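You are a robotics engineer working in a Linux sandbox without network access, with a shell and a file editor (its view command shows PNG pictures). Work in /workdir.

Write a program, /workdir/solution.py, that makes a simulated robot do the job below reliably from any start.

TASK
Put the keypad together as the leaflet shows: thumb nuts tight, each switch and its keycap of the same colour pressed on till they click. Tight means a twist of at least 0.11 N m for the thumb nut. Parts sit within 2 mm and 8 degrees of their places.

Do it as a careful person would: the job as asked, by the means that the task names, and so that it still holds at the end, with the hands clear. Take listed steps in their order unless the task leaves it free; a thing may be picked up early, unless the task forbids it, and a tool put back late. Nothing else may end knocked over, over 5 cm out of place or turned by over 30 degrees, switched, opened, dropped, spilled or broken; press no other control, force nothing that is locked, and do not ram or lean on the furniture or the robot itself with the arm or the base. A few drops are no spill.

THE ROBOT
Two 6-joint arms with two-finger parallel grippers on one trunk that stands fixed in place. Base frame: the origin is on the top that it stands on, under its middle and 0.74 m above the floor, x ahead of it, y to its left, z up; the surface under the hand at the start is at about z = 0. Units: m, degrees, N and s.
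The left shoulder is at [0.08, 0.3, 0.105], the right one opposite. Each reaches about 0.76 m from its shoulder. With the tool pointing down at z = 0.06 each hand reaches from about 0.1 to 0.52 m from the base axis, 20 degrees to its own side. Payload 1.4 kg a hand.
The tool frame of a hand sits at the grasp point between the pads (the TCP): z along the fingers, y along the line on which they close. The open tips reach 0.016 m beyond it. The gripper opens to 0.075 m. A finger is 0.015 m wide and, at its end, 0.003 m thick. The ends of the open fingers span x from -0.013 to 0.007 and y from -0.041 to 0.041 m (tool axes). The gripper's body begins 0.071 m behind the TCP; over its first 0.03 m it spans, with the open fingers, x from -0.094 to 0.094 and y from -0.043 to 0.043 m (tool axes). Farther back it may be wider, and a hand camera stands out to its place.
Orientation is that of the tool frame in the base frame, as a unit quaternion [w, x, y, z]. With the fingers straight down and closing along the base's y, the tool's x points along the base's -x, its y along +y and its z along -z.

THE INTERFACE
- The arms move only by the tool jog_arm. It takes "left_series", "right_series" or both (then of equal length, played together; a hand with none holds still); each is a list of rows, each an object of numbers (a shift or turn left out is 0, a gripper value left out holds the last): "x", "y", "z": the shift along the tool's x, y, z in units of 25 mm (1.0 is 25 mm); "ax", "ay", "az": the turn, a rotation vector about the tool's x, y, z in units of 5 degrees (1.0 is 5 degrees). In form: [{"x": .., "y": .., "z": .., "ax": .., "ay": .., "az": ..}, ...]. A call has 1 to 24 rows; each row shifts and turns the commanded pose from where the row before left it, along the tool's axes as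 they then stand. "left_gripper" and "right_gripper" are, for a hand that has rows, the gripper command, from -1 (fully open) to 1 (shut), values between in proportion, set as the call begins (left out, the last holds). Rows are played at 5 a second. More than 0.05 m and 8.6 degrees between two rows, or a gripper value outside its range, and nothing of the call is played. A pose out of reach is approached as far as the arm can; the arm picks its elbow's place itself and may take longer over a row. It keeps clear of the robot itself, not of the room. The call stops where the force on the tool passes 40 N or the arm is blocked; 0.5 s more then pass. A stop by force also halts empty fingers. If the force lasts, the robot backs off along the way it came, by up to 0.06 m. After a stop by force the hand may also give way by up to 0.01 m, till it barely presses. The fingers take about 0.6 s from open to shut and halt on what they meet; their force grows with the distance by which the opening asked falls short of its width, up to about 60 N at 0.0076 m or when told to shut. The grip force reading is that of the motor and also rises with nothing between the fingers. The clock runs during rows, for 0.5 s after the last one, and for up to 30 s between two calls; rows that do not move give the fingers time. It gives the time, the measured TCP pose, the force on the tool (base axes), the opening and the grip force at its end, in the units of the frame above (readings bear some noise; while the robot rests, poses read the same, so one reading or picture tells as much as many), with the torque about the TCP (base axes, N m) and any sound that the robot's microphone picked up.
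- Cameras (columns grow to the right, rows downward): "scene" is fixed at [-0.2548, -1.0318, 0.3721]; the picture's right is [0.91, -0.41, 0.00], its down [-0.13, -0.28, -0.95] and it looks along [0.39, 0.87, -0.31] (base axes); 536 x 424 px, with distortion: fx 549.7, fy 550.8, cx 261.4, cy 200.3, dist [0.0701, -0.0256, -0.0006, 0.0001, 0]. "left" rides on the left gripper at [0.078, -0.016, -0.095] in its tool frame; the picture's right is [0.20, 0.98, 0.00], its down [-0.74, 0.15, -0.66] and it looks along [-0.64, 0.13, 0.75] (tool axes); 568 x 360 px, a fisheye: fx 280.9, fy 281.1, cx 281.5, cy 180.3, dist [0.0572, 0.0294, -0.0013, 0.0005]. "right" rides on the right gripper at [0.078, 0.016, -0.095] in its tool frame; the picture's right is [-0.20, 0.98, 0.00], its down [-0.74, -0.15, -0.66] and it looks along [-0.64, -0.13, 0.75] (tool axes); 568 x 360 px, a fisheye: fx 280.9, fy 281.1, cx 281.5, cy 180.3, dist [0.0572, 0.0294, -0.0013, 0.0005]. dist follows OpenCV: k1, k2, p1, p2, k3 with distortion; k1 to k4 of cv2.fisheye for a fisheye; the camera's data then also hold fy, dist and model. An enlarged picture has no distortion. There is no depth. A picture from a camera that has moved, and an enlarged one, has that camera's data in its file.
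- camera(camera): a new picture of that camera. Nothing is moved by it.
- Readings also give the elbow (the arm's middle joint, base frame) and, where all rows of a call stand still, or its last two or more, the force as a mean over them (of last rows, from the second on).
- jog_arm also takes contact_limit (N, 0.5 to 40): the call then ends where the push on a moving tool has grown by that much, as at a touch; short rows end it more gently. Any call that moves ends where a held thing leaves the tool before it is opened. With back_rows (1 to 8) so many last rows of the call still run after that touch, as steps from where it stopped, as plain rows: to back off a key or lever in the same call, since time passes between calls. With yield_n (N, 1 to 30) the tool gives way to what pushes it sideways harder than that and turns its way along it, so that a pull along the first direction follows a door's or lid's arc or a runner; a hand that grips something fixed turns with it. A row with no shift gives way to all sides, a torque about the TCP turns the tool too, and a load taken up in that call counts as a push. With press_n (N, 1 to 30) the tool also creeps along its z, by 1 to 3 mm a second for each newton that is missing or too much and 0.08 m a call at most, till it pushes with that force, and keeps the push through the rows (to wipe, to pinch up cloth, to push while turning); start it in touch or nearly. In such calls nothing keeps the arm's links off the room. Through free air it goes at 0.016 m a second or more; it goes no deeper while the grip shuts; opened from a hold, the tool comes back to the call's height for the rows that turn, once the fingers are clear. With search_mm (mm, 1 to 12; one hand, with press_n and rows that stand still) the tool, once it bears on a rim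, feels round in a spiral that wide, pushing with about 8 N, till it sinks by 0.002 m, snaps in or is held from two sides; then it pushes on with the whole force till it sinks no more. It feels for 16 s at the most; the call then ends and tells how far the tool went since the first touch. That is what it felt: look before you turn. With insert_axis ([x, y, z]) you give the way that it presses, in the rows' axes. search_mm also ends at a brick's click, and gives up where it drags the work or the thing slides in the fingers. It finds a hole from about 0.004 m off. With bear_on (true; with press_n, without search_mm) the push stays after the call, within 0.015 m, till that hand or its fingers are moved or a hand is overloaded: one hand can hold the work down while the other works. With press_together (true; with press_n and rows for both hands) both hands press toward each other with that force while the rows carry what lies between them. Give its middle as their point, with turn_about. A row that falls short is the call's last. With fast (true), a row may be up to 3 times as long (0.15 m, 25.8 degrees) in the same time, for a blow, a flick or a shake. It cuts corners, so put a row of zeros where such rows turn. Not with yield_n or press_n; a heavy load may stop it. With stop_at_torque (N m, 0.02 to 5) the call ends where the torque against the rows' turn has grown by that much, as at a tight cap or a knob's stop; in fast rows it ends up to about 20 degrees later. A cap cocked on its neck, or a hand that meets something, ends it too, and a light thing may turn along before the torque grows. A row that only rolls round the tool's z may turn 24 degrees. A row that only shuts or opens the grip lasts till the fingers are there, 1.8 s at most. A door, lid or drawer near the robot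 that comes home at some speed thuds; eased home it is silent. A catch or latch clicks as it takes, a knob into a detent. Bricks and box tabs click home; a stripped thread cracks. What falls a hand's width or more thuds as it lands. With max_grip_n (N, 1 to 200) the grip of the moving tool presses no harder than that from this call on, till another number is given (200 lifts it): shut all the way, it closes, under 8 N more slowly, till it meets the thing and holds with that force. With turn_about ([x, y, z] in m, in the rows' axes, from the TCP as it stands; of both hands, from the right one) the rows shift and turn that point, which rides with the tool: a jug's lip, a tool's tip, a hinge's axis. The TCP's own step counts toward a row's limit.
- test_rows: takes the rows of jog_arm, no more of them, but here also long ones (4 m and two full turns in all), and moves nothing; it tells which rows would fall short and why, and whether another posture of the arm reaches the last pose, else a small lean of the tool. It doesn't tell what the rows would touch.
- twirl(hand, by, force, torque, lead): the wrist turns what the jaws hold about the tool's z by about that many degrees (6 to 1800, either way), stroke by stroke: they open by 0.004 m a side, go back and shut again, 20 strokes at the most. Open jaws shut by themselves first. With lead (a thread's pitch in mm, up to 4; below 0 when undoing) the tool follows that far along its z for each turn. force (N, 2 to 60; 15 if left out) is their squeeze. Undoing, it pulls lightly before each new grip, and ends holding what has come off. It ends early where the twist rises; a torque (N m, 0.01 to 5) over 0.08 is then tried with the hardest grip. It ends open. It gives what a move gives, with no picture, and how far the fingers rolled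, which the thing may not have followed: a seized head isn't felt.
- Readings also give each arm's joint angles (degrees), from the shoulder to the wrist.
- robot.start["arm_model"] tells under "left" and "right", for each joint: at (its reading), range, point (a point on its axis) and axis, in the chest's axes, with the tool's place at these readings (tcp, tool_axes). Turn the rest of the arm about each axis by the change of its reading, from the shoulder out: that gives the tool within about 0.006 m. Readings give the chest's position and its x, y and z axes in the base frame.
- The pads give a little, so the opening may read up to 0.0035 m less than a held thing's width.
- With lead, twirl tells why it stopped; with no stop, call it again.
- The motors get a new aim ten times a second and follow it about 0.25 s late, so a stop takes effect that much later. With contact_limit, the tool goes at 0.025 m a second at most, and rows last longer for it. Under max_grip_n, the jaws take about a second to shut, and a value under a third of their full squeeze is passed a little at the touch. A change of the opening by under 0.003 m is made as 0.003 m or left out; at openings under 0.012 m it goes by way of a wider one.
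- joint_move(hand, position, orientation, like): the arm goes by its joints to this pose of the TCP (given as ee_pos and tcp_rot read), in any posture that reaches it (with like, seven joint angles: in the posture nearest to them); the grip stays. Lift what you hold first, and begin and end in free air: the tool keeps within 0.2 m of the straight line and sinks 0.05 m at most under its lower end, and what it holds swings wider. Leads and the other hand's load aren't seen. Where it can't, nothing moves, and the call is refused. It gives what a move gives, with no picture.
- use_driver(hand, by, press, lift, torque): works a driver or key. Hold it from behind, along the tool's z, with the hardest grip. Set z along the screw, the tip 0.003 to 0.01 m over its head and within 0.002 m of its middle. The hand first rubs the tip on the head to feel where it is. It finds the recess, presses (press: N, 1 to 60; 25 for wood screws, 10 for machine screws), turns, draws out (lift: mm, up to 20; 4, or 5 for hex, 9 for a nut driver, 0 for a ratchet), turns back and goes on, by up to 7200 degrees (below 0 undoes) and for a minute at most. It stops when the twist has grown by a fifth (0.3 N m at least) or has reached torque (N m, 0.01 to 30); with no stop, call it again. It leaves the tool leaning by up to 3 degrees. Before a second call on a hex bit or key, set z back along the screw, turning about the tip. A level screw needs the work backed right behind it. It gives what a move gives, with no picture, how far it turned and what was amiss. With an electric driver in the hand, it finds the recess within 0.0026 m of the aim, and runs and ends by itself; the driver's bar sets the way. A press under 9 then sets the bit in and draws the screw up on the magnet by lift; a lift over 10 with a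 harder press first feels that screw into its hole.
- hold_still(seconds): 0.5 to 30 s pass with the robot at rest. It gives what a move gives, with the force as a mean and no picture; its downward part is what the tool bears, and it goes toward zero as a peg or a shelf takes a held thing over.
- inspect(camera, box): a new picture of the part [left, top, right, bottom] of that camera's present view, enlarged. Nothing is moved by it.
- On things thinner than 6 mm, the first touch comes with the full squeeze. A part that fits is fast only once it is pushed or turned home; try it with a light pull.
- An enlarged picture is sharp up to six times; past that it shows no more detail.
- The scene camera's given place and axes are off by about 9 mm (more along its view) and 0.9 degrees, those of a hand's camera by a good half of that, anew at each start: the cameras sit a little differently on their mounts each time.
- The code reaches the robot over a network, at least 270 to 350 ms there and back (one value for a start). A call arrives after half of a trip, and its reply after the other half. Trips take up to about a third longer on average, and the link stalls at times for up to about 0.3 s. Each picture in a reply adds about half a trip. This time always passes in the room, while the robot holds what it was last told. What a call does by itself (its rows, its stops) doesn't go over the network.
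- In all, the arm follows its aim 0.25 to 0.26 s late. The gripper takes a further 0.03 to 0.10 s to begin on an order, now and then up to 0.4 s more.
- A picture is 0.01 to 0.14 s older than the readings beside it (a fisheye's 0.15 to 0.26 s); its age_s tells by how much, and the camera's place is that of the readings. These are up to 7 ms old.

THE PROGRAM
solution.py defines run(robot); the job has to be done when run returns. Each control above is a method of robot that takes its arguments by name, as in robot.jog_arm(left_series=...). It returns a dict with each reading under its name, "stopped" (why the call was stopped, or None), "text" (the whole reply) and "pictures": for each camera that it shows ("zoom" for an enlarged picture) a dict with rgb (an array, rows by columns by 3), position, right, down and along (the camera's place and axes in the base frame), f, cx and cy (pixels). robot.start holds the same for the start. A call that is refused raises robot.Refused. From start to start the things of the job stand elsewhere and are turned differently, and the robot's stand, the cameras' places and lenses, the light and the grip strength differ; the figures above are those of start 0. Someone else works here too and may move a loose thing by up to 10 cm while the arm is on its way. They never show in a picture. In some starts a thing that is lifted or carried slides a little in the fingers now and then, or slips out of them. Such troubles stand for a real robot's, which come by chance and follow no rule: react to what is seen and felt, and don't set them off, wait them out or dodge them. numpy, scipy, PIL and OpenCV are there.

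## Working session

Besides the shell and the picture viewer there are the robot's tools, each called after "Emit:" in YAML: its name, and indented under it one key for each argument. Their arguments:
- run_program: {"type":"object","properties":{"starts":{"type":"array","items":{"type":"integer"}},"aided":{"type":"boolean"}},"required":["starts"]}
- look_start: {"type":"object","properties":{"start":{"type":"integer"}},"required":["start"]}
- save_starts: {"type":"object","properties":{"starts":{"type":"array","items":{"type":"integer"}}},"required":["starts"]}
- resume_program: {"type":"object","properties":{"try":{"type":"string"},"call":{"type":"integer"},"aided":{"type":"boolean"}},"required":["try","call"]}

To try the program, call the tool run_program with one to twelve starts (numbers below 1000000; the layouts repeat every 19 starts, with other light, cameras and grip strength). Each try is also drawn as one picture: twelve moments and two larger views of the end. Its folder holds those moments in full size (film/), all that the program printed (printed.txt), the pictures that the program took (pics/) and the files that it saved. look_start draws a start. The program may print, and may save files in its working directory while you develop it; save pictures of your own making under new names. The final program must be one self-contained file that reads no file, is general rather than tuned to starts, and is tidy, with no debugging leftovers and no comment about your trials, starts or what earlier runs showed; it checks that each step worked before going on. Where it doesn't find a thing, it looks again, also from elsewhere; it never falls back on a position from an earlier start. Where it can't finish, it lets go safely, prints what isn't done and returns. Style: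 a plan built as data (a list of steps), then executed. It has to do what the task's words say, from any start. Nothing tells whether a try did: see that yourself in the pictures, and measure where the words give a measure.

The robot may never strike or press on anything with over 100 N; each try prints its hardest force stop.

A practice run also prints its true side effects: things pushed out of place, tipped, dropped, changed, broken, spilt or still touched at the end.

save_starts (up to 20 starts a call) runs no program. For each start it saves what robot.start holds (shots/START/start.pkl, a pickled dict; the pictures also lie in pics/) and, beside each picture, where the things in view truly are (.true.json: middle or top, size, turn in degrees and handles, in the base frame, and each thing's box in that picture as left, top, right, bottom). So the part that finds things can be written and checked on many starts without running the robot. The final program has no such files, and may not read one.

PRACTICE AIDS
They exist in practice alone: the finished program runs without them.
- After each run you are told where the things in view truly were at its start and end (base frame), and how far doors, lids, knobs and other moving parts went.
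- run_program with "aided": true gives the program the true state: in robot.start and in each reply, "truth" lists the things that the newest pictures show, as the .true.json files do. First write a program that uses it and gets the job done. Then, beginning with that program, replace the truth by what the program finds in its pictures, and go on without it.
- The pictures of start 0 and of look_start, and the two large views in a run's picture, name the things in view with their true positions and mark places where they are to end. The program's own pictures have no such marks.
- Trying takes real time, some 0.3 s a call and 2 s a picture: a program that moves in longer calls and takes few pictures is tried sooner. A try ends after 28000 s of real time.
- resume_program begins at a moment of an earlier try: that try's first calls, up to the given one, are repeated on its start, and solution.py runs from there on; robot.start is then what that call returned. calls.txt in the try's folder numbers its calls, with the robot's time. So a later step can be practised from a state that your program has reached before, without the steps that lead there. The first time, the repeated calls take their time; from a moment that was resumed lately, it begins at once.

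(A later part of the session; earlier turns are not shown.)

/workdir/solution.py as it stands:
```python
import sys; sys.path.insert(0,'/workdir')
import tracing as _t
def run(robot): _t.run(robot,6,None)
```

```bash
cd /workdir && cat src/h_plan.py src/i_eyes.py
```

```text
# ---------------------------------------------------------------- choosing grasps and places

@dataclass(frozen=True)
class Handling:
    """How a kind of part is held and seated. Lengths are in mm."""
    width: float            # between the fingers
    tip: float              # height of the finger tips on the part
    squeeze: float          # in N
    seat: float = 0.0       # height of its seat in the case
    hover: float = 0.0      # how far over its seat it is lined up
    rest: float = 0.0       # how far over its seat it stops by itself
    offsets: tuple = (0,)   # where along it the fingers may hold it, the better places first

    @property
    def opening(self):
        return (self.width + 12) * MM


HANDLING = {"case": Handling(53, 3.0, 50),
            "board": Handling(30, -1.2, 40, 15.25, 3.5, 0.0, (30, 18, 45, -18, -30, -45)),
            "plate": Handling(34, -1.0, 40, 18.0, 14.5, 0.0, (30, 18, 45, -18, -30, -45, 76, -76)),
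            "nut": Handling(18, 4.0, 30, 22.0, 10.0, 4.4),
            "switch": Handling(16, 6.2, 30, 17.3, 7.0, 0.8),
            "keycap": Handling(18, 1.5, 40, 28.7, 7.0, 1.0)}
PAD = np.array([1.2, 0, 14]) * MM
TIPS = np.array([(-3.7, 0, 16), (7, 0, 16)]) * MM
LEANS = (-41, 26)
STAND_OFF = 0.045
DETOUR = 30.0


@dataclass(frozen=True)
class Grasp:
    """A way to hold a part: the hand's turn about the part's z, its lean about the closing line, its place along it."""
    kind: str
    yaw: float = 0
    lean: float = 0
    offset: float = 0

    def T(self):
        T = turn(Z, self.yaw) @ shift(-self.offset * MM) @ pose(DOWN) @ turn(Y, self.lean) @ pose(p=-PAD)
        if abs(self.lean) > 48:
            return raised(T @ shift(z=3 * MM), SHAPES[self.kind].middle[2])
        return raised(T, HANDLING[self.kind].tip * MM - apply(T, TIPS)[:, 2].min())

    def on(self, P):
        """The tool's pose for a part at P, with the finger tips kept off what the part lies on."""
        T, shape = P @ self.T, SHAPES[self.kind]
        tips = apply(T, [tip + side * HANDLING[self.kind].opening / 2 * Y for tip in TIPS for side in (-1, 1)])
        ground = apply(P, shape.corners)[:, 2].min()
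        if self.kind == "board" or (self.kind == "plate" and ground > TRAY + 0.004):
            ground -= 0.003
        return raised(T, max(ground + 0.8 * MM - tips[:, 2].min(), 0))


@functools.lru_cache(None)
def grasps(kind):
    yaws = range(0, 360, 180 if kind in LARGE else 30 if kind == "nut" else 90)
    leans = range(-36, 25, 12) if kind in LARGE else range(-180, 180, 6)
    return [Grasp(kind, *choice) for choice in itertools.product(yaws, leans, HANDLING[kind].offsets)]


def resting(thing):
    """The thing's pose, set level where it is nearly so; a tilted nut gets its y level."""
    R = thing.T[:3, :3]
    if angle(R[:, 2], Z) < (2 if thing.kind in LARGE else 8):
        R = swing(R[:, 2], Z) @ R
    elif thing.kind == "nut":
        R = R @ rot(Z * wrap(heading(R[2]), 180) * DEG)
    return pose(R, thing.middle - R @ thing.shape.middle)


def lean_of(T):
    """How far a tool is leant about its closing line, in degrees; below 0 its camera is lowered."""
    return heading((-T[2, 2], T[2, 0]))


def load_points(shape, grip):
    """Points all over a held part, in the tool frame."""
    low, high = shape.corners.min(0), shape.corners.max(0)
    along = np.linspace(low[0], high[0], 2 + int((high[0] - low[0]) / 0.03))
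    return apply(grip, list(itertools.product(along, (low[1], high[1]), (low[2],))) + [(0, 0, high[2])])


def site_of(step):
    return shift(step.x * MM, 0, HANDLING[step.kind].seat * MM)


class Planner:
    """Chooses which arm takes a part how, how it goes onto its seat and where it is put down on the way."""

    def __init__(self, room, things):
        self.room, self.arms, self.things, self.case = room, room.arms, things, things[0]
        self.margin, self.failed = 0.03, []

    def space(self, without=()):
        without = [*without, *(arm.part for arm in self.arms)]
        return Space(self.room, [thing for thing in self.things if thing.found and thing not in without], self.margin)

    def on_floor(self, thing):
        """The thing's resting pose, no lower than the table or tray under it."""
        P = resting(thing)
        return raised(P, max(min(self.room.floor[cells(thing.middle)], TRAY) - thing.lowest(P), 0))

    def seating_space(self):
        return self.space([thing for thing in self.things if thing.site is not None])

    @staticmethod
    def arc(space, arm, N):
        """The cost of turning a nut at N, and the hand's first and last turn about it in a stroke."""
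        ahead = heading(N[:3, 3] - arm.chain.foot) - heading(N[:3, 0])
        turns = np.arange(110, -111, -10)
        costs = [space.cost(arm, [raised(N @ Grasp("nut", ahead + t).T, 0.007)], 0.03) for t in turns]
        strokes = [(max(costs[k:k + count + 1]) + 0.6 * (17 - count), ahead + turns[k], ahead + turns[k + count])
                   for count in range(7, 18) for k in range(len(turns) - count)]
        return min(strokes)

    def ending(self, space, arm, step, grip, C):
        """The cost of seating a part that is held so, with the case at C, and its best site there."""
        handling, site, best = HANDLING[step.kind], site_of(step), (np.inf, None)
        if step.kind == "nut":
            if angle(grip[:3, 2], -Z) > 8:
                return best
            cost, first, _ = self.arc(space, arm, C @ site)
            turns = [first - heading(-inv(grip)[:3, 0])] * int(cost < np.inf)
        else:
            cost, turns = 0.0, range(0, 360, SYMMETRY[step.kind])
        for seat in (site @ turn(Z, degrees) for degrees in turns):
            tool = seat @ inv(grip)
            too_deep = site[2, 3] + (handling.tip - 2.5) * MM - apply(tool, TIPS)[:, 2].min()
            across = step.kind == "nut" or abs(tool[1, 1]) > 0.98
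            if across and too_deep < 0 and LEANS[0] < lean_of(tool) < LEANS[1] + 3:
                poses = [raised(C @ tool, height * MM) for height in (handling.rest, handling.hover + 12)]
                total = cost + space.cost(arm, poses, handling.opening) + 0.12 * abs(lean_of(tool))
                best = min(best, (total + 20 * tool[0, 0] * site[0, 3], seat), key=lambda option: option[0])
        return best

    def endings(self, step, C, space=None):
        """A function that tells the cost of seating the step's part for an arm and a grasp."""
        space = space or self.seating_space()

        @functools.lru_cache(None)
        def cost(arm, yaw, lean, offset):
            grip = inv(Grasp(step.kind, yaw, lean, offset).T)
            return self.ending(space, arm, step, grip, C)[0] if lean % 12 == 0 and -40 < lean < 30 else np.inf

        return lambda arm, grasp: cost(arm, grasp.yaw * (step.kind == "board"), grasp.lean, grasp.offset)

    def best_grasp(self, space, P, options, onward, limit=np.inf):
        """The cheapest of these (arm, grasp) options for a part at P, counting what comes after."""
        rated = []
        for arm, grasp in options:
            R = P[:3, :3] @ grasp.T[:3, :3]
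            if abs(R[2, 1]) < 0.5 and LEANS[0] < lean_of(R) < LEANS[1]:
                order = HANDLING[grasp.kind].offsets.index(grasp.offset)
                rated.append((0.06 * abs(lean_of(R)) + 12 * abs(R[2, 1]) + 0.6 * order, arm, grasp))
        best = (limit, None, None)
        for cost, arm, grasp in sorted(rated, key=lambda option: option[0]):
            if cost < best[0] and arm.chain.solve(P @ grasp.T, -10) is not None:
                cost += onward(arm, grasp)
                if cost < best[0]:
                    T = grasp.on(P)
                    cost += space.cost(arm, [T, T @ shift(z=-STAND_OFF)], HANDLING[grasp.kind].opening)
                    cost += 6 * sum(other is arm and np.all(np.less(gap(T, B), (0.015, 15))) for other, B in self.failed)
                    best = min(best, (cost, arm, grasp), key=lambda option: option[0])
        return best

    def choose(self, step, things):
        """The thing to take for a step, and the arm and grasp for it."""
        endings, best = self.endings(step, self.case.T), (np.inf, None, None, None)

        def onward(arm, grasp):
            left_over = max(LEANS[0] - grasp.lean, grasp.lean - LEANS[1], 0)
            return min(endings(arm, grasp), DETOUR * (1 + (step.kind in LARGE)) + 0.6 * left_over)

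        for thing in things:
            options = list(itertools.product(self.arms, grasps(thing.kind)))
            cost, arm, grasp = self.best_grasp(self.space([thing]), self.on_floor(thing), options, onward, best[0])
            best = (cost, thing, arm, grasp) if arm else best
        return best[1:]

    def free_spots(self, space, arms):
        """Places on the bare table, those first that lie well for these arms."""
        points = GROUND[::6, ::6][space.clearance[::6, ::6] > 0.022]
        costs = sum((np.linalg.norm(points - arm.chain.foot, axis=1) - 0.28) ** 2 / 0.005 for arm in arms)
        costs += 60 * np.maximum(0.05 - space.clearance[cells(points)], 0) + 20 * np.maximum(0.12 - points[:, 0], 0)
        spots = []
        for point in points[np.argsort(costs)][:400]:
            if all(norm(point - other) > 0.03 for other in spots):
                spots.append(point)
        return spots

    def put_down_pose(self, arm, step):
        """Where the held part is put down: as near upright as the hand allows, and ready for the next grasp."""
        shape, kind, space = arm.part.shape, arm.part.kind, self.space()
        endings = self.endings(step, self.case.T)
        options = [(endings(*option), *option) for option in itertools.product(self.arms, grasps(kind))]
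        options = [option[1:] for option in sorted(options, key=lambda option: option[0]) if option[0] < np.inf]
        lean = lean_of(inv(arm.grip))
        hand = pose(inv(arm.grip)[:3, :3])
        best = (np.inf, None)
        for allowed in (np.clip(lean, *np.multiply(LEANS, share)) for share in (0.97, 0.7, 0.3)):
            for spot in self.free_spots(space, {arm, options[0][0] if options else arm})[:5 if kind in SMALL else 40]:
                for P in (pose(p=spot) @ turn(Z, yaw) for yaw in range(0, 360, 30)):
                    T = P @ hand @ turn(Y, allowed - lean)
                    corners = apply(T @ arm.grip, shape.corners)
                    lowest = min(corners[:, 2].min(), apply(T, TIPS)[:, 2].min() - 0.8 * MM)
                    T = pose(p=(spot - apply(T @ arm.grip, shape.middle)) * (1, 1, 0) - lowest * Z) @ T
                    if space.clearance[cells(apply(T, load_points(shape, arm.grip)))].min() > 0.008:
                        cost = space.cost(arm, [T, raised(T, 0.025)], HANDLING[kind].opening) + 0.2 * abs(allowed - lean)
                        if cost < best[0]:
                            cost += self.best_grasp(space, P, options[:24], endings, 2 * DETOUR)[0]
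                            best = min(best, (cost, T), key=lambda option: option[0])
            if best[0] < DETOUR:
                break
        if best[1] is None:
            raise Trouble(f"there is no room to put the {arm.part} down")
        return best[1] @ arm.grip

    def hardship(self, steps, C, limit):
        """The cost of the hardest of these steps with the case at C, or the limit if it isn't under it."""
        space, worst = self.space([self.case]), 0.0
        for step in steps:
            endings = self.endings(step, C, space)
            if step.kind in LARGE:
                thing = next(thing for thing in self.things if thing.kind == step.kind)
                options = list(itertools.product(self.arms, grasps(step.kind)))
                cost = self.best_grasp(self.space([thing]), self.on_floor(thing), options, endings, limit)[0] if thing.found else 0
            else:
                cost = min(endings(arm, Grasp(step.kind, 0, lean)) for arm in self.arms for lean in (0, -12, -24))
            worst = max(worst, cost)
            if worst >= limit:
                return limit
        return worst

    def case_move(self, steps):
        """The least move of the case after which all these steps are in reach: arm, grasp and pose, or None."""
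        C, space = resting(self.case), self.space([self.case])
        steps = [step for step in steps if step.kind in LARGE or abs(step.x) > HOLES[-2]]
        steps.sort(key=lambda step: step.kind != "nut")
        best = self.hardship(steps, C, 3 * DETOUR), None
        if best[0] < DETOUR:
            return None
        outline = load_points(self.case.shape, np.eye(4))
        moves = itertools.product(*[np.arange(-0.09, 0.091, 0.015)] * 2, range(-60, 61, 12))
        for size, x, y, yaw in sorted((np.hypot(x, y) / 0.004 + abs(yaw) / 3, x, y, yaw) for x, y, yaw in moves):
            goal = shift(x, y) @ C @ turn(Z, yaw)
            if size + 5 < best[0] and space.clearance[cells(apply(goal, outline))].min() > 0.006:
                cost = size + self.hardship(steps, goal, best[0] - size)
                if cost < best[0]:
                    def onward(arm, grasp):
                        return space.cost(arm, [grasp.on(goal), raised(grasp.on(goal), 0.025)], HANDLING["case"].opening)
                    _, arm, grasp = self.best_grasp(space, C, itertools.product(self.arms, grasps("case")), onward)
                    best = (cost, (arm, grasp, goal)) if arm else best
        return best[1]


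# ---------------------------------------------------------------- keeping track of the things

NUDGES = ((0, 0), (3, 0), (-3, 0), (6, 0), (-6, 0), (0, 3), (0, -3))


@functools.lru_cache(None)
def faint(kind):
    """A part's shape as a piece of the keypad, where a small part's edges count for less."""
    shape = copy.copy(SHAPES[kind])
    if kind in SMALL:
        shape.weight, shape.cue = shape.weight / 4, np.full(len(shape.cue), "")
    return shape


def colour_of(view, kind, T):
    hue = hue_of(view, kind, T)
    return "brass" if kind == "nut" else min(COLOURS, key=lambda colour: abs(HUES[colour] - hue))


def refit(view, thing, T, hiders=(), shape=None):
    """Fit a thing that should be near T. The score is about 1 where it is there."""
    kind, shape, hiders = thing.kind, shape or thing.shape, view.hiders + list(hiders)
    if kind in SMALL:
        set_tint(view, thing.hue)
        starts = [shift(x * MM, y * MM) @ T for x, y in ((0, 0), (2, 2), (2, -2), (-2, 2), (-2, -2))]
        fit = best_fit(view, shape, starts, (2.5, 1.5, 0.8, 0.4), hiders)
        fit.score = likeness(view, kind, fit)
        if fit.score < 0.88:
            other = recognise(view, thing.hue, apply(T, shape.middle), [kind], hiders)[1]
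            fit = other if other.score > fit.score + 0.03 else fit
        if fit.score > 0.3 and colour_of(view, kind, fit.T) != thing.colour:
            fit.score = 0.0
    else:
        spreads, good = ((5 * MM,) * 3, (1.5, 1.5, 3)), 0.88 * USUAL_SCORE[kind]
        fit = best_fit(view, shape, [T @ shift(x * MM, y * MM) for x, y in NUDGES], (2.5, 1.5, 1, 0.5), hiders, spreads)
        if fit.score < good and angle(T[:3, 2], Z) < 10:
            starts = [fit.T, *match_long(view, kind, shape, T, 0.045, range(-12, 13, 3))]
            fit = best_fit(view, shape, starts, (4, 3, 2, 1, 0.5), hiders, spreads)
        fit.score *= min(1.0, fit.seen / 100) / USUAL_SCORE[kind]
    fit.T = thing.alike(fit.T, T)
    return fit


class Lookout:
    """Finds the things in the pictures of the hands' cameras."""

    def __init__(self, room, things):
        self.room, self.things, self.case = room, things, things[0]
        self.calibration, self.no_parts = Calibration(room.arms), []

    def model(self, thing, without=None):
        """A thing's shape; that of the case includes what has been put on it."""
        parts = [part for part in self.things if part.site is not None and part is not without and thing is self.case]
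        return joined([(thing.shape, np.eye(4)), *((faint(part.kind), part.site) for part in parts)])

    def note(self, thing, view, fit, learn=True):
        """Take a fit for the thing's place, and learn from it about the arm."""
        middle = apply(fit.T, thing.shape.middle)
        thing.seen(view, fit.T, moved=not thing.found or norm(middle - thing.middle) > 0.045)
        height = None
        if thing.kind in LARGE:
            first = self.room.first_seen.setdefault(thing.kind, copy.copy(thing))
            height = 0.0 if thing is self.case else STAND if first.key is thing.key else None
            first.sighting = thing.sighting if first.key is thing.key else first.sighting
        if learn:
            self.calibration.add(view, fit, thing.shape.middle, thing.key, height)

    def studs(self):
        return [apply(self.case.T, (x * MM, 0, 0.018)) for x in STUDS if self.case.found]

    def confirm(self, arm, thing, margin=0.02, learn=True):
        """Look closely where a thing should be, and tell whether it is there."""
        shape = self.model(thing)
        view = arm.look(apply(thing.T, shape.corners), margin)
        fit = refit(view, thing, thing.T, shape=shape)
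        if fit.score > 0.7:
            self.note(thing, view, fit, learn)
        return fit.score > 0.7

    def scan(self, arm):
        """Look from where the arm stands for whatever is missing."""
        view = arm.look()
        self.room.views.append(view)
        for thing in self.things:
            if thing.kind in LARGE and thing.site is None and thing is not arm.part:
                view.refresh()
                if not thing.found:
                    self._seek_long(view, thing)
                elif sum(sighting[0] is arm and sighting[-1] is not None for sighting in self.calibration.sightings) < 4:
                    index, _ = visible_edges(view, thing.shape, thing.T, view.hiders)
                    if thing.shape.weight[index].sum() > 480 and norm(thing.middle - view.eye[:3, 3]) < 0.42:
                        self.confirm(arm, thing, 0.03)
        self.room.chart(self.things)
        accounted = []
        for hue, outline in blobs(view):
            view.refresh()
            self._seek_small(view, hue, view.on_level(outline.mean(0), 0.009), accounted)

    def _seek_long(self, view, thing):
        kind, shape = thing.kind, self.model(thing)
        ahead = pose(p=view.on_level(view.size / 2, 0.0 if thing is self.case else STAND))
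        starts = [T for T in match_long(view, kind, shape, ahead, 0.26, range(0, 180, 5))
                  if self.room.tall[cells(T[:3, 3])] < 0.15 or T[0, 3] < LEAFLETS_FROM]
        fit = best_fit(view, shape, starts, (6, 4, 2.5), view.hiders, ((0.03,) * 3, (5, 5, 10)))
        if fit.score > 0.52 and fit.seen > 300:
            view = view.arm.look(apply(fit.T, shape.corners), 0.015)
            starts = [fit.T @ turn(Z, yaw) @ shift(x * MM) for yaw in range(0, 360, SYMMETRY[kind] // 2)
                      for x in (0, -9.5, 9.5, -19, 19)]
            fit = best_fit(view, shape, starts, (5, 3, 2, 1, 0.5), view.hiders, ((0.03,) * 3, (5, 5, 10)))
            if fit.score > 0.72 * USUAL_SCORE[kind] and fit.seen > 300 and angle(fit.T[:3, 2], Z) < 20:
                self.note(thing, view, fit)
                for nut, stud in itertools.product(self.things if thing is self.case else (), self.studs()):
                    if nut.kind == "nut" and nut.found and nut.site is None and norm(nut.middle - stud) < 0.045:
                        nut.found = False

    def _seek_small(self, view, hue, place, accounted):
        """Make out a coloured patch, unless it is known or can't be a missing part."""
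        alike = [thing for thing in self.things if thing.hue is not None and abs(thing.hue - hue) < 24]

        def shows_at(point, within):
            return norm(view.project(point) - view.project(place)) < within * view.scale(place)

        known = [thing for thing in alike if thing.found and shows_at(thing.middle, 0.012)]
        accounted += known
        if (known or all(thing.found for thing in alike) or self.room.tall[cells(place)] > 0.06
                or (25 < hue < 55 and any(shows_at(stud, 0.015) for stud in self.studs()))
                or sum(norm(place - other) < 0.02 for other in self.no_parts) > 1):
            return
        view = view.arm.look(place, 0.022)
        kind, fit = recognise(view, hue, place)
        if fit.score < 0.72:
            self.no_parts.append(place)
            return
        colour, middle = colour_of(view, kind, fit.T), apply(fit.T, SHAPES[kind].middle)
        loose = [thing for thing in self.things if (thing.kind, thing.colour) == (kind, colour)
                 and thing not in accounted and thing is not view.arm.part]
        same = [thing for thing in loose if thing.found and norm(thing.middle - middle) < 0.05]
        for thing in (same or [thing for thing in loose if not thing.found])[:1]:
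            accounted.append(thing)
            if thing.site is None:
                self.note(thing, view, fit)

    def check_grip(self, arm, view=None):
        """See how the held part lies in the fingers; in a given picture, if it still lies about as it did."""
        part = arm.part
        if view:
            view = view.empty_handed()
            if part.hue is not None:
                set_tint(view, part.hue)
            T = view.tool @ arm.grip
            fit = fit_shape([view], part.shape, T, (0.8, 0.4), view.hiders, (T, (0.3 * MM,) * 3, (0.3,) * 3))
            if fit.score > 0.85 * arm.grip_score:
                arm.grip = inv(view.tool) @ fit.T
                return
        view = arm.look(apply(arm.pose @ arm.grip, part.shape.corners), 0.008).empty_handed()
        shape = self.model(part)
        fit = refit(view, part, view.tool @ arm.grip, shape=shape)
        grip = inv(view.tool) @ fit.T
        if fit.score < 0.55 or np.abs(apply(grip, shape.middle)[1:] - PAD[1:]).max() > (0.05 if part.kind in LARGE else 0.016):
            raise Trouble(f"the {part} can't be made out in the fingers")
        arm.grip, arm.grip_score = grip, fit_shape([view], shape, fit.T, (0.4,), view.hiders).score

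    def sight(self, arm, part=None, afresh=True):
        """See where the case is, with a part on it left out, and how the held part lies."""
        shape, C = self.model(self.case, part), self.case.T
        view = arm.look(apply(C, shape.corners), 0.006)
        hiders = [(part.shape, part.T)] if part else []
        spreads = (3 * MM, 3 * MM, 1.5 * MM), (0.4, 0.4, 1)
        fit = fit_shape([view], shape, C, (2.5, 1.5, 1, 0.5), view.hiders + hiders, (C, *spreads))
        fit.score /= USUAL_SCORE["case"]
        if afresh or fit.score < 0.93 * self.case.score:
            fit = max(fit, refit(view, self.case, C, hiders, shape), key=lambda fit: fit.score)
        if fit.score < 0.62:
            self.case.found = False
            raise Trouble("the case isn't where it was")
        self.case.score = fit.score
        self.note(self.case, view, fit, learn=False)
        if arm.part:
            self.check_grip(arm, view)
        return view

    def locate_on_case(self, arm, part):
        """Where a part that was put on the case lies, in the case's frame; None if it doesn't show there."""
        view = self.sight(arm, part)
        fit = refit(view, part, part.T, [(self.model(self.case, part), self.case.T)])
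        return (inv(self.case.T) @ fit.T, view) if fit.score > 0.55 else (None, view)
```

```bash
cd /workdir && cat src/j_hands.py src/k_job.py; cat dv.sh tracing.py
```

```text
# ---------------------------------------------------------------- what the hands do

STATIONS = [(azimuth, radius, height, roll) for azimuth in range(-75, 121, 15) for roll in (-90, 0, 90)
            for radius, height in ((0.27, 0.15), (0.33, 0.11))]
LAG = 3.5
TWIST = 0.2
PITCH = 0.8


class Hands:
    """The things that the arms can do. Each raises Trouble where it finds that it didn't work."""

    def __init__(self, link, things):
        self.link, self.things, self.case = link, things, things[0]
        self.arms = [Arm(link, name) for name in ("left", "right")]
        self.room = Room(self.arms)
        self.planner, self.lookout = Planner(self.room, things), Lookout(self.room, things)

    # ---- getting about

    def go(self, arm, goal, space=None):
        """Go to a posture by a safe route."""
        load = load_points(arm.part.shape, arm.grip) if arm.part else None
        for route in itertools.islice((space or self.planner.space()).routes(arm, goal, arm.opening, load), 8):
            poses = arm.path(route)
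            if arm.can_trace(poses):
                arm.trace(poses)
                return
        raise Trouble(f"the {arm.name} arm finds no safe way")

    def park(self, arm):
        if np.abs(arm.q - arm.parking).max() > 8:
            self.go(arm, arm.parking)

    def travel(self, arm, T):
        """Bring the tool to a pose in free air, with the other arm out of the way."""
        self.park(next(other for other in self.arms if other is not arm))
        goal = arm.joints(T, 0)
        if goal is None:
            raise Trouble(f"a pose is out of the {arm.name} arm's reach")
        if np.any(np.greater(gap(arm.pose, T), (0.02, 10))):
            self.go(arm, goal)
        if gap(arm.pose, T)[0] > 0.05:
            raise Trouble(f"the {arm.name} arm didn't arrive")
        arm.move(T, rest=1)

    # ---- looking about

    def wake(self):
        """Draw the arms in, find how their cameras sit, and look over the whole table."""
        self.room.views += [HandView(arm.lens, arm) for arm in self.arms]
        self.room.chart(self.things)
        for arm in self.arms:
            for azimuth in (0, -25, -50):
                if not arm.mount_known:
                    self.travel(arm, arm.station(azimuth, 0.24, 0.14))
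                    arm.parking = arm.q if azimuth == 0 else arm.parking
                    arm.find_mount()
        self.search(self.things, whole=True)
        self.planner.margin = 0.009
        space = self.planner.space()
        for arm in self.arms:
            places = [arm.station(azimuth, 0.23, 0.14) for azimuth in (25, 10, 0, -15)]
            arm.parking = arm.joints(min(places, key=lambda T: round(space.cost(arm, [T], 0.04) / 2, 0)))

    def search(self, things, whole=False):
        """Look from place after place, first near where they were, till these things are found."""
        points = GROUND[::5, ::5]
        reach = np.min([np.linalg.norm(points - arm.chain.foot, axis=-1) for arm in self.arms], 0)
        worth = 1.0 * ((reach > 0.07) & (reach < 0.62) & (points[..., 0] > -0.04))
        for thing in things:
            if thing.sighting and not thing.found:
                worth *= 1 + 40 * np.exp(-0.5 * (np.linalg.norm(points - thing.middle, axis=-1) / 0.07) ** 2)
        stations = [(arm, T, arm.overlooks(T, points)) for arm in self.arms
                    for T in (arm.station(*station) for station in STATIONS)]
        self.lookout.no_parts.clear()
        for _ in range(36):
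            missing = [thing for thing in things if not thing.found]
            if not missing and not whole:
                break
            space, weight = self.planner.space(), worth * np.where(self.room.tall[::5, ::5] < 0.15, 1, 0.15)
            gains = [(weight * shown).sum() / (1 + norm(T[:3, 3] - arm.pose[:3, 3])) for arm, T, shown in stations]
            safe = (k for k in np.argsort(gains)[::-1] if space.cost(stations[k][0], [stations[k][1]], 0.02) < 8)
            best = next(safe, None)
            if best is None or (not missing and gains[best] < 110):
                break
            arm, T, shown = stations.pop(best)
            with contextlib.suppress(Trouble):
                if not arm.part and arm.opening > 0.016:
                    arm.open(0.013)
                self.travel(arm, T)
                self.lookout.scan(arm)
                worth *= 1 - 0.9 * shown
        self.room.chart(self.things, afresh=True)

    def find(self, things):
        """Those of the things whose places are known, looking for them if none is."""
        if not any(thing.found for thing in things):
            self.search(things[:1])
        if not any(thing.found for thing in things):
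            raise Trouble(f"the {things[0]} isn't to be found")
        return [thing for thing in things if thing.found]

    # ---- picking up and putting down

    def approach(self, arm, thing, grasp):
        """Stand off from a thing and look at it; tell whether it lies as expected."""
        expected = grasp.on(resting(thing))
        self.travel(arm, expected @ shift(z=-STAND_OFF))
        arm.open(HANDLING[thing.kind].opening)
        thing.found = self.lookout.confirm(arm, thing)
        return thing.found and np.all(np.less(gap(expected, grasp.on(resting(thing))), (0.012, 12)))

    def pick(self, arm, thing, grasp):
        """Take a thing that the hand stands off from, and lift it."""
        handling = HANDLING[thing.kind]
        for back in (0.02, 0.007):
            expected = grasp.on(resting(thing))
            arm.settle(expected @ shift(z=-back), 1.5 * MM, 2)
            thing.found = self.lookout.confirm(arm, thing, 0.008, learn=False)
            if not thing.found or np.any(np.greater(gap(expected, grasp.on(resting(thing))), (0.008, 15))):
                raise Trouble(f"the {thing} isn't where it was")
        T = grasp.on(resting(thing))
        self.planner.failed.append((arm, T))
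        arm.settle(T)
        grip = inv(arm.pose) @ thing.T
        arm.shut(handling.squeeze)
        if not -6 < arm.opening / MM - handling.width < 4:
            raise Trouble(f"the fingers didn't close on the {thing}")
        arm.part, arm.grip = thing, shift(y=-apply(grip, thing.shape.middle)[1]) @ grip
        arm.rise(0.015 if thing is self.case else 0.028)
        self.lookout.check_grip(arm)
        self.planner.failed.pop()

    @staticmethod
    def miss(arm, goal):
        """How far the held part is to the side of a pose and how far over it, in mm."""
        ends = np.outer((-1, 0, 1), X) * 0.8 * arm.part.shape.corners[:, 0].max() * (arm.part.kind != "nut")
        off = (apply(arm.pose @ arm.grip, ends) - apply(goal, ends)) / MM
        return np.linalg.norm(off[:, :2], axis=1).max(), off[1, 2]

    def lower(self, arm, goal, lowest, lag=0.0):
        """Let the held part down toward a pose till something bears it. Gives how far the tool then lags (mm)."""
        tool = goal @ inv(arm.grip)
        sent = self.miss(arm, goal)[1] - lag
        while lowest < self.miss(arm, goal)[1] < sent + LAG:
            sent -= 1.5
            arm.move(raised(blend(arm.pose, at_height(tool, arm.pose[2, 3]), 0.5), -1.5 * MM))
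        return self.miss(arm, goal)[1] - sent

    def let_go(self, arm, lag=0.0):
        """Stop pushing, open and draw back."""
        if lag > 1:
            arm.move(raised(arm.pose, (lag - 1) * MM))
        if arm.part:
            arm.part.left_by(arm)
        arm.part = None
        arm.open(arm.opening + 0.012)
        arm.rise(0.03)

    def put_down(self, arm, P):
        T = P @ inv(arm.grip)
        self.travel(arm, raised(T, 0.02))
        arm.settle(raised(T, 0.006), 2 * MM, 2)
        self.let_go(arm, self.lower(arm, P, -8))

    # ---- working on the keypad

    def line_up(self, arm, site, height, within):
        """Hold the part this high (mm) over its site, by what the pictures show."""
        for look in range(5):
            for _ in range(3):
                arm.move(raised(self.case.T @ site, height * MM) @ inv(arm.grip), rest=1)
                aside, over = self.miss(arm, self.case.T @ site)
                if aside < within and abs(over - height) < 0.8:
                    break
            self.lookout.sight(arm, afresh=False)
            aside, over = self.miss(arm, self.case.T @ site)
            if aside < within * (1.2 + 0.1 * look) and abs(over - height) < 1.2:
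                break

    def seat(self, arm, site):
        """Bring the held part onto its site. Gives the tool's lag there, or None if the case or the grip changed."""
        part, handling, before = arm.part, HANDLING[arm.part.kind], self.case.T @ site @ inv(arm.grip)
        aside = shift(y=0.04 * np.sign(apply(inv(self.case.T), arm.chain.foot)[1]) * (part.kind == "plate"))
        self.travel(arm, raised(self.case.T @ aside @ site, (handling.hover + 12) * MM) @ inv(arm.grip))
        self.lookout.sight(arm)
        if np.any(np.greater(gap(before, self.case.T @ site @ inv(arm.grip)), (0.02, 8))):
            return None
        arm.move(raised(self.case.T @ site, (handling.hover + 4) * MM) @ inv(arm.grip))
        for _ in range(3):
            self.line_up(arm, site, handling.hover, 0.6 if part.kind in LARGE else 0.45)
            goal, lowest = self.case.T @ site, handling.rest - 2.5
            lag = self.lower(arm, goal, lowest)
            for radius in (1.2, 1.8, 2.4):
                height = self.miss(arm, goal)[1]
                arm.wiggle(radius * MM)
                lag = self.lower(arm, goal, lowest, lag - height + self.miss(arm, goal)[1])
                if self.miss(arm, goal)[1] < handling.rest + 1.6:
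                    return lag
            arm.move(raised(arm.pose, lag * MM))
        raise Trouble(f"the {part} doesn't go onto its seat")

    def press_home(self, arm, force):
        """Push down, then ease off."""
        arm.press(force, 10)
        arm.press(2, 12)

    def tap(self, arm, part, force):
        """Push a key down with the tips of the shut fingers."""
        top = raised(part.T, part.shape.corners[:, 2].max() - HANDLING[part.kind].tip * MM)
        options = list(itertools.product([arm], grasps(part.kind)))
        _, arm, grasp = self.planner.best_grasp(self.planner.space(), top, options, lambda _, grasp: abs(grasp.lean) / 4)
        if arm is None:
            raise Trouble(f"the {part} is out of reach")
        arm.shut(30)
        self.travel(arm, raised(top @ grasp.T, 0.015))
        self.lookout.sight(arm)
        arm.settle(raised(part.T, top[2, 3] - part.T[2, 3] + 0.004) @ grasp.T)
        self.press_home(arm, force)
        arm.rise(0.02)
        arm.open(HANDLING[part.kind].opening)

    def screw_down(self, arm, nut):
        """Turn a nut on its stud stroke by stroke, till it takes a twist well over the one asked."""
        _, first, last = self.planner.arc(self.planner.seating_space(), arm, nut.T)
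        seat, idle = HANDLING["nut"].seat * MM, [0.05]

        def way(*turns):
            return [arm.aim(nut.T @ Grasp("nut", t).T) for t in np.linspace(*turns, int(np.ptp(turns) / 8.1) + 2)]

        for stroke in range(int(3600 / (first - last))):
            if arm.opening > 0.022:
                if stroke % 4 == 1:
                    arm.play([STILL])
                    self.lookout.sight(arm, nut, afresh=False)
                arm.settle(nut.T @ Grasp("nut", first).T, tries=3)
            arm.shut(200)
            if not 0.012 < arm.opening < 0.021:
                raise Trouble("the fingers didn't close on the nut")
            stopped = arm.trace(way(first, last), may_stop=True, stop_at_torque=0.1)
            at = first - wrap(first - heading(-(inv(nut.T) @ arm.pose)[:3, 0]) - 90) - 90
            aimed = at
            while (stopped or arm.twist > np.median(idle) + 0.08) and arm.twist < np.median(idle) + TWIST and aimed > last - 30:
                arm.trace(way(first, first - 4)[:1] + [arm.aim(nut.T @ Grasp("nut", first - 4).T)])
                aimed -= 4
            tight = arm.twist >= np.median(idle) + TWIST
            idle += [arm.twist] * (not stopped and not tight)
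            nut.site = at_height(nut.site, max(nut.site[2, 3] - PITCH * MM * (first - at) / 360, seat))
            arm.open(HANDLING["nut"].opening)
            if tight:
                return
            arm.trace(way(first - wrap(first - heading(-(inv(nut.T) @ arm.pose)[:3, 0]) - 90) - 90, first))
        raise Trouble("the nut doesn't get tight")


# ---------------------------------------------------------------- the job

@dataclass(frozen=True)
class Step:
    """What is done to which part, and where along the case (mm)."""
    action: str
    kind: str
    colour: str = None
    x: float = 0.0

    def __str__(self):
        return " ".join(filter(None, (self.action, "the", self.colour, self.kind)))


PLAN = [Step("stand", "case"),
        Step("lay", "board"),
        Step("lay", "plate"),
        *(Step("tighten", "nut", "brass", x) for x in STUDS),
        *(Step("click", "switch", colour, x) for colour, x in zip(COLOURS, HOLES)),
        *(Step("click", "keycap", colour, x) for colour, x in zip(COLOURS, HOLES))]
TRIES = 8


class Job:
    """Carries out steps. An action goes on from whatever state a trouble has left."""

    def __init__(self, robot, plan):
        self.plan, self.things = plan, [Thing(step.kind, step.colour) for step in plan]
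        self.case, self.link = self.things[0], Link(robot)
        self.hands = Hands(self.link, self.things)
        self.planner, self.lookout = self.hands.planner, self.hands.lookout
        self.placed = {}

    def do(self, step):
        """Try a step till it has worked; tell whether it has."""
        for _ in range(TRIES):
            try:
                getattr(self, step.action)(step)
                return True
            except Trouble as trouble:
                print(f"{step}: {trouble}")
                self.recover()
        return False

    def recover(self):
        """Take stock of what the hands hold, and get them clear."""
        for arm in self.hands.arms:
            with contextlib.suppress(Trouble):
                arm.play([STILL] * 2)
                if arm.part and arm.opening < 0.003:
                    arm.part.left_by(arm)
                    arm.part.found, arm.part = False, None
                if not arm.part and arm.pose[2, 3] < 0.06:
                    self.hands.let_go(arm)
                elif arm.pose[2, 3] < 0.06:
                    arm.rise(0.02)

    def stand(self, step):
        """Find everything, and see to it that the case stands where all of it can be worked on."""
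        if not self.hands.room.views:
            self.hands.wake()
        self.hands.find([self.case])
        move = self.planner.case_move(self.plan[1:])
        if move:
            arm, grasp, goal = move
            if not self.hands.approach(arm, self.case, grasp):
                raise Trouble("the case isn't where it was")
            self.hands.pick(arm, self.case, grasp)
            self.hands.put_down(arm, goal)
            self.lookout.sight(arm)

    def fetch(self, step):
        """The arm that holds the step's part, after picking it up if need be."""
        for _ in range(6):
            for arm in self.hands.arms:
                if arm.part:
                    return arm
            loose = [thing for thing in self.things if (thing.kind, thing.colour) == (step.kind, step.colour)
                     and thing.site is None]
            thing, arm, grasp = self.planner.choose(step, self.hands.find(loose))
            if thing is None:
                for thing in loose:
                    thing.found = False
                raise Trouble("there is no way to take it")
            if self.hands.approach(arm, thing, grasp):
                self.hands.pick(arm, thing, grasp)
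        raise Trouble("it isn't where it was")

    def bring(self, step):
        """Get the step's part onto its seat, by way of other places if need be. Gives the tool's lag there."""
        for _ in range(6):
            self.hands.find([self.case])
            arm = self.fetch(step)
            cost, site = self.planner.ending(self.planner.seating_space(), arm, step, arm.grip, self.case.T)
            if site is None:
                self.hands.put_down(arm, self.planner.put_down_pose(arm, step))
                continue
            lag = self.hands.seat(arm, site)
            if lag is not None:
                part, arm.part = arm.part, None
                part.case, part.site = self.case, raised(site, HANDLING[step.kind].rest * MM)
                self.placed[step] = arm, part
                return lag
        raise Trouble("it can't be brought to its seat")

    def check(self, step, aside, tilt):
        """See that the step's part lies on its seat, and give its height over it (mm). Else it is loose again."""
        arm, part = self.placed[step]
        T, view = self.lookout.locate_on_case(arm, part)
        if T is not None:
            off = (T[:3, 3] - site_of(step)[:3, 3]) / MM
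            if norm(off[:2]) < aside and gap(T, part.site)[1] < tilt:
                return off[2]
        part.seen(view, part.T if T is None else self.case.T @ T, moved=True)
        part.site, part.found = None, T is not None
        del self.placed[step]
        raise Trouble("it doesn't lie on its seat")

    def lay(self, step):
        if step not in self.placed:
            lag = self.bring(step)
            self.hands.let_go(self.placed[step][0], lag)
        self.check(step, 1.3, 2.0)

    def tighten(self, step):
        if step not in self.placed:
            self.bring(step)
        arm, nut = self.placed[step]
        self.hands.screw_down(arm, nut)
        self.hands.let_go(arm)
        nut.site = at_height(nut.site, site_of(step)[2, 3])
        if self.check(step, 2.0, 8.0) > 1.8:
            raise Trouble("it is tight but not down")

    def click(self, step):
        snaps = self.link.snaps
        if step not in self.placed:
            self.bring(step)
            arm = self.placed[step][0]
            arm.shut(200)
            self.hands.press_home(arm, 30)
            self.hands.let_go(arm)
        arm, part = self.placed[step]
        for force in (30, 35):
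            height = self.check(step, 2.0, 8.0)
            if self.link.snaps > snaps:
                break
            self.hands.tap(arm, part, force)
        if self.link.snaps == snaps:
            raise Trouble("it hasn't clicked")
        part.site = at_height(part.site, site_of(step)[2, 3])

    def withdraw(self):
        """Put down whatever is held and take the hands away."""
        for arm in self.hands.arms:
            with contextlib.suppress(Trouble):
                self.hands.park(arm)


def run(robot):
    job = Job(robot, PLAN)
    undone = list(itertools.dropwhile(job.do, PLAN))
    job.withdraw()
    print("Not done: " + ", ".join(map(str, undone)) if undone else "The keypad is put together.")
#!/bin/bash
# usage: dv.sh LAST [RESUME]
cat > /workdir/solution.py <<F
import sys; sys.path.insert(0,'/workdir')
import trace as _t
def run(robot): _t.run(robot,$1,${2:-None})
F
sed -i 's/import trace as/import tracing as/' /workdir/solution.py
"""dev: tracing hooks around lib"""
import lib,builtins,time,os,pickle,traceback
from lib import *
from lib import _f
T0=time.time()
def log(*a,**k):
    with open('log.txt','a') as f: builtins.print(*a,**k,file=f)
lib.print=lambda *a: (log('PRINT',*a),builtins.print(*a))
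class D: n=0; depth=0; truth={}; k=0; job=None; pics=True
_call=Link.call
def call(s,control,**k):
    r=_call(s,control,**k); D.n+=1
    for t in r.get('truth') or []:
        D.truth[t['name']]=t
    extra=[l for l in r['text'].split('\n') if not l.startswith(('t:','left_','right_','chest','left joints','right joints','truth')) and 'its own' not in l and 'stops so far' not in l]
    if control=='test_rows': extra=[l for l in extra if 'fall short' in l]
    if control=='camera': extra=[]
    if extra or r['stopped']: log('  '*D.depth+'[%d %s]'%(D.n,control),r['stopped'],[e[:160] for e in extra])
    s.readings.pop('pictures',None); s.readings.pop('truth',None)
    return r
Link.call=call
Link.__getstate__=lambda s:{k:v for k,v in s.__dict__.items() if k!='robot'}
def brief(x):
    if isinstance(x,Arm): return x.name[0].upper()
    if isinstance(x,np.ndarray) and x.shape==(4,4): return '<%.0f %.0f %.0f h%.0f t%.0f>'%(*(x[:3,3]*1e3),heading(x[:3,0]),min(angle(x[:3,2],Z),angle(x[:3,2],-Z)))
    if isinstance(x,Grasp): return 'g(%d,%d,%d)'%(x.yaw,x.lean,x.offset)
    if isinstance(x,(float,np.floating)): return '%.3g'%x
    if isinstance(x,(list,tuple)): return '['+' '.join(map(brief,x[:4]))+']'
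    if isinstance(x,(View,Space)): return '.'
    if isinstance(x,Fit): return '%.2f'%x.score
    return str(x)[:60]
def hook(cls,name,after=None,quiet=False):
    f=cls.__dict__[name]; static=isinstance(f,staticmethod); f=f.__func__ if static else f
    def g(*a,**k):
        t=time.process_time(); head='%s(%s)'%(name,' '.join(map(brief,a[0 if static or cls is Arm else 1:])))
        if not quiet: log('  '*D.depth+'%d %s'%(D.n,head))
        D.depth+=1
        try: r=f(*a,**k)
        except Trouble as e: log('  '*D.depth+'!!',name,e); raise
        finally: D.depth-=1
        t=time.process_time()-t
        if quiet: log('  '*D.depth+'%d %s'%(D.n,head),'->',brief(r),after(r,*a) if after else '','cpu %.1f'%t if t>1.5 else '')
        elif after: log('  '*D.depth+'  =',after(r,*a))
        return r
    setattr(cls,name,staticmethod(g) if static else g)
def save(view,items,tag):
    os.makedirs('dbg',exist_ok=True); im=None
    for sh,T,hid in items: im=draw(view,sh,T,hid,im)
    if im is None: im=np.uint8(255*(view.rgb[:,:,::-1]/255.)**0.7)
    cv2.imwrite(f'dbg/{D.n:04d}_{tag}.jpg',im,[1,90])
_refit=lib.refit
def refit(view,thing,T,hiders=(),shape=None):
    f=_refit(view,thing,T,hiders,shape); tag=str(thing).replace(' ','_')
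    save(view,[(shape or thing.shape,f.T,view.hiders+list(hiders))],tag)
    log('  '*D.depth+'%d refit %s %.2f n%.0f d'%(D.n,thing,f.score,f.seen),six(inv(T)@f.T).round(1))
    if f.score<0.8: dump(view,(thing.kind,thing.colour,T,list(hiders),shape),tag)
    return f
def dump(view,data,tag):
    v=View({'f':1,'cx':0,'cy':0},None); v.__dict__.update({k:x for k,x in view.__dict__.items() if k not in('arm','_channels','colours','cues','ground')})
    pickle.dump((v,data),open(f'dbg/{D.n:04d}_{tag}.pkl','wb'))
lib.refit=refit
_rec=lib.recognise
def recognise(view,hue,near,kinds=SMALL,hiders=()):
    k,f=_rec(view,hue,near,kinds,hiders)
    if len(kinds)>1:
        save(view,[(SHAPES[k],f.T,view.hiders)] if k else [],'rec'); log('  '*D.depth+'%d rec hue %.0f'%(D.n,hue),(near*1e3).round(),k,'%.2f'%f.score,brief(f.T),'tilt %.0f'%angle(f.T[:3,2],Z))
    return k,f
lib.recognise=recognise
def fr(a): r=a.link.readings; return 'F%s w%.1f'%(r[a.name+'_ft_force'],a.opening/MM)
hook(Arm,'find_mount',lambda r,a:(a.mount_known,six(a.stated_mount@inv(a.mount))),True)
hook(Arm,'shut',lambda r,a,*_:fr(a),True); hook(Arm,'press',lambda r,a,*_:(fr(a),'z %.1f'%(a.pose[2,3]/MM)),True)
hook(Arm,'open',lambda r,a,*_:fr(a)+' tw %.2f'%a.twist,True)
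hook(Arm,'settle',lambda r,a,T,*_:six(inv(T)@a.pose).round(1),True)
for n in('choose','put_down_pose','case_move'): hook(Planner,n,None,True)
hook(Lookout,'note',lambda r,s,t,*_:brief(t.T),True)
hook(Lookout,'check_grip',lambda r,s,a,*_:(six(inv(a.grip)).round(1),round(a.grip_score,2)),True)
hook(Lookout,'sight',lambda r,s,a,*_:(save(r,[(s.model(s.case),s.case.T,r.hiders)]+([(a.part.shape,r.tool@a.grip,r.hiders[:1])] if a.part else []),'sight'),'%.2f'%s.case.score)[1],True)
hook(Lookout,'locate_on_case',lambda r,s,a,p:None if r[0] is None else six(inv(p.site)@r[0]).round(1),True)
hook(Lookout,'scan',lambda r,s,a:(save(s.room.views[-1],[],'scan'),[str(t) for t in s.things if not t.found].__len__(),a.errors[3:6].round(1))[1:])
for n in('travel','park'): hook(Hands,n,None,True) if n=='travel' else None
for n in('search','approach','pick','put_down','seat','tap','screw_down'): hook(Hands,n)
hook(Hands,'line_up',lambda r,s,a,site,*_:np.round(s.miss(a,s.case.T@site),2))
hook(Hands,'lower',lambda r,s,a,g,*_:(np.round(s.miss(a,g),2),fr(a)),True)
_trace=Arm.trace
def tr(s,poses,rest=0,**o):
    r=_trace(s,poses,rest,**o)
    if 'stop_at_torque' in o or (s.opening<0.02 and s.opening>0.014 and not s.part and len(poses)==2 and s.pose[2,3]<0.06): log('  '*D.depth+'twist %.2f'%s.twist,fr(s))
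    return r
Arm.trace=tr
def chart_picture(job,name):
    r=job.hands.room; sp=job.planner.space(); im=np.zeros(CELLS+(3,),np.uint8)
    im[r.bare]=(60,120,60); im[r.floor>0]=(130,170,190); im[sp.low>0.009]=(255,255,255); im[r.tall>0]=(0,0,160); im[r.tall>0.06]=(0,100,200); im[r.tall>5]=(80,40,40)
    cv2.imwrite(name,im[::-1,::-1])
_do=Job.do
def do(s,step):
    k=s.plan.index(step); D.job=s
    if k:
        for v in s.hands.room.views: v._channels={}
        if k in(1,3,5,11): pickle.dump((s,D.n),open(f'step{k}.pkl','wb'))
    log('=== STEP',k,step,'call',D.n,'t %.0f real %.0f'%(s.link.readings['t'],time.time()-T0))
    r=_do(s,step)
    if k==0: chart_picture(s,'chart.png'); log([(str(t),brief(t.T)) if t.found else (str(t),None) for t in s.things])
    return r
Job.do=do
def run(robot,last=99,resume=None):
    try:
        if resume:
            job,D.n=pickle.load(open(resume,'rb')); job.link.robot=robot; first=int(resume.split('step')[-1][:-4])
        else: job,first=Job(robot,PLAN),0
        undone=list(itertools.dropwhile(job.do,job.plan[first:last])); job.withdraw(); log('UNDONE',len(undone),'call',D.n,'real %.0f'%(time.time()-T0)); builtins.print('undone',len(undone))
    except Exception: log(traceback.format_exc()); builtins.print(traceback.format_exc()[-300:])
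```

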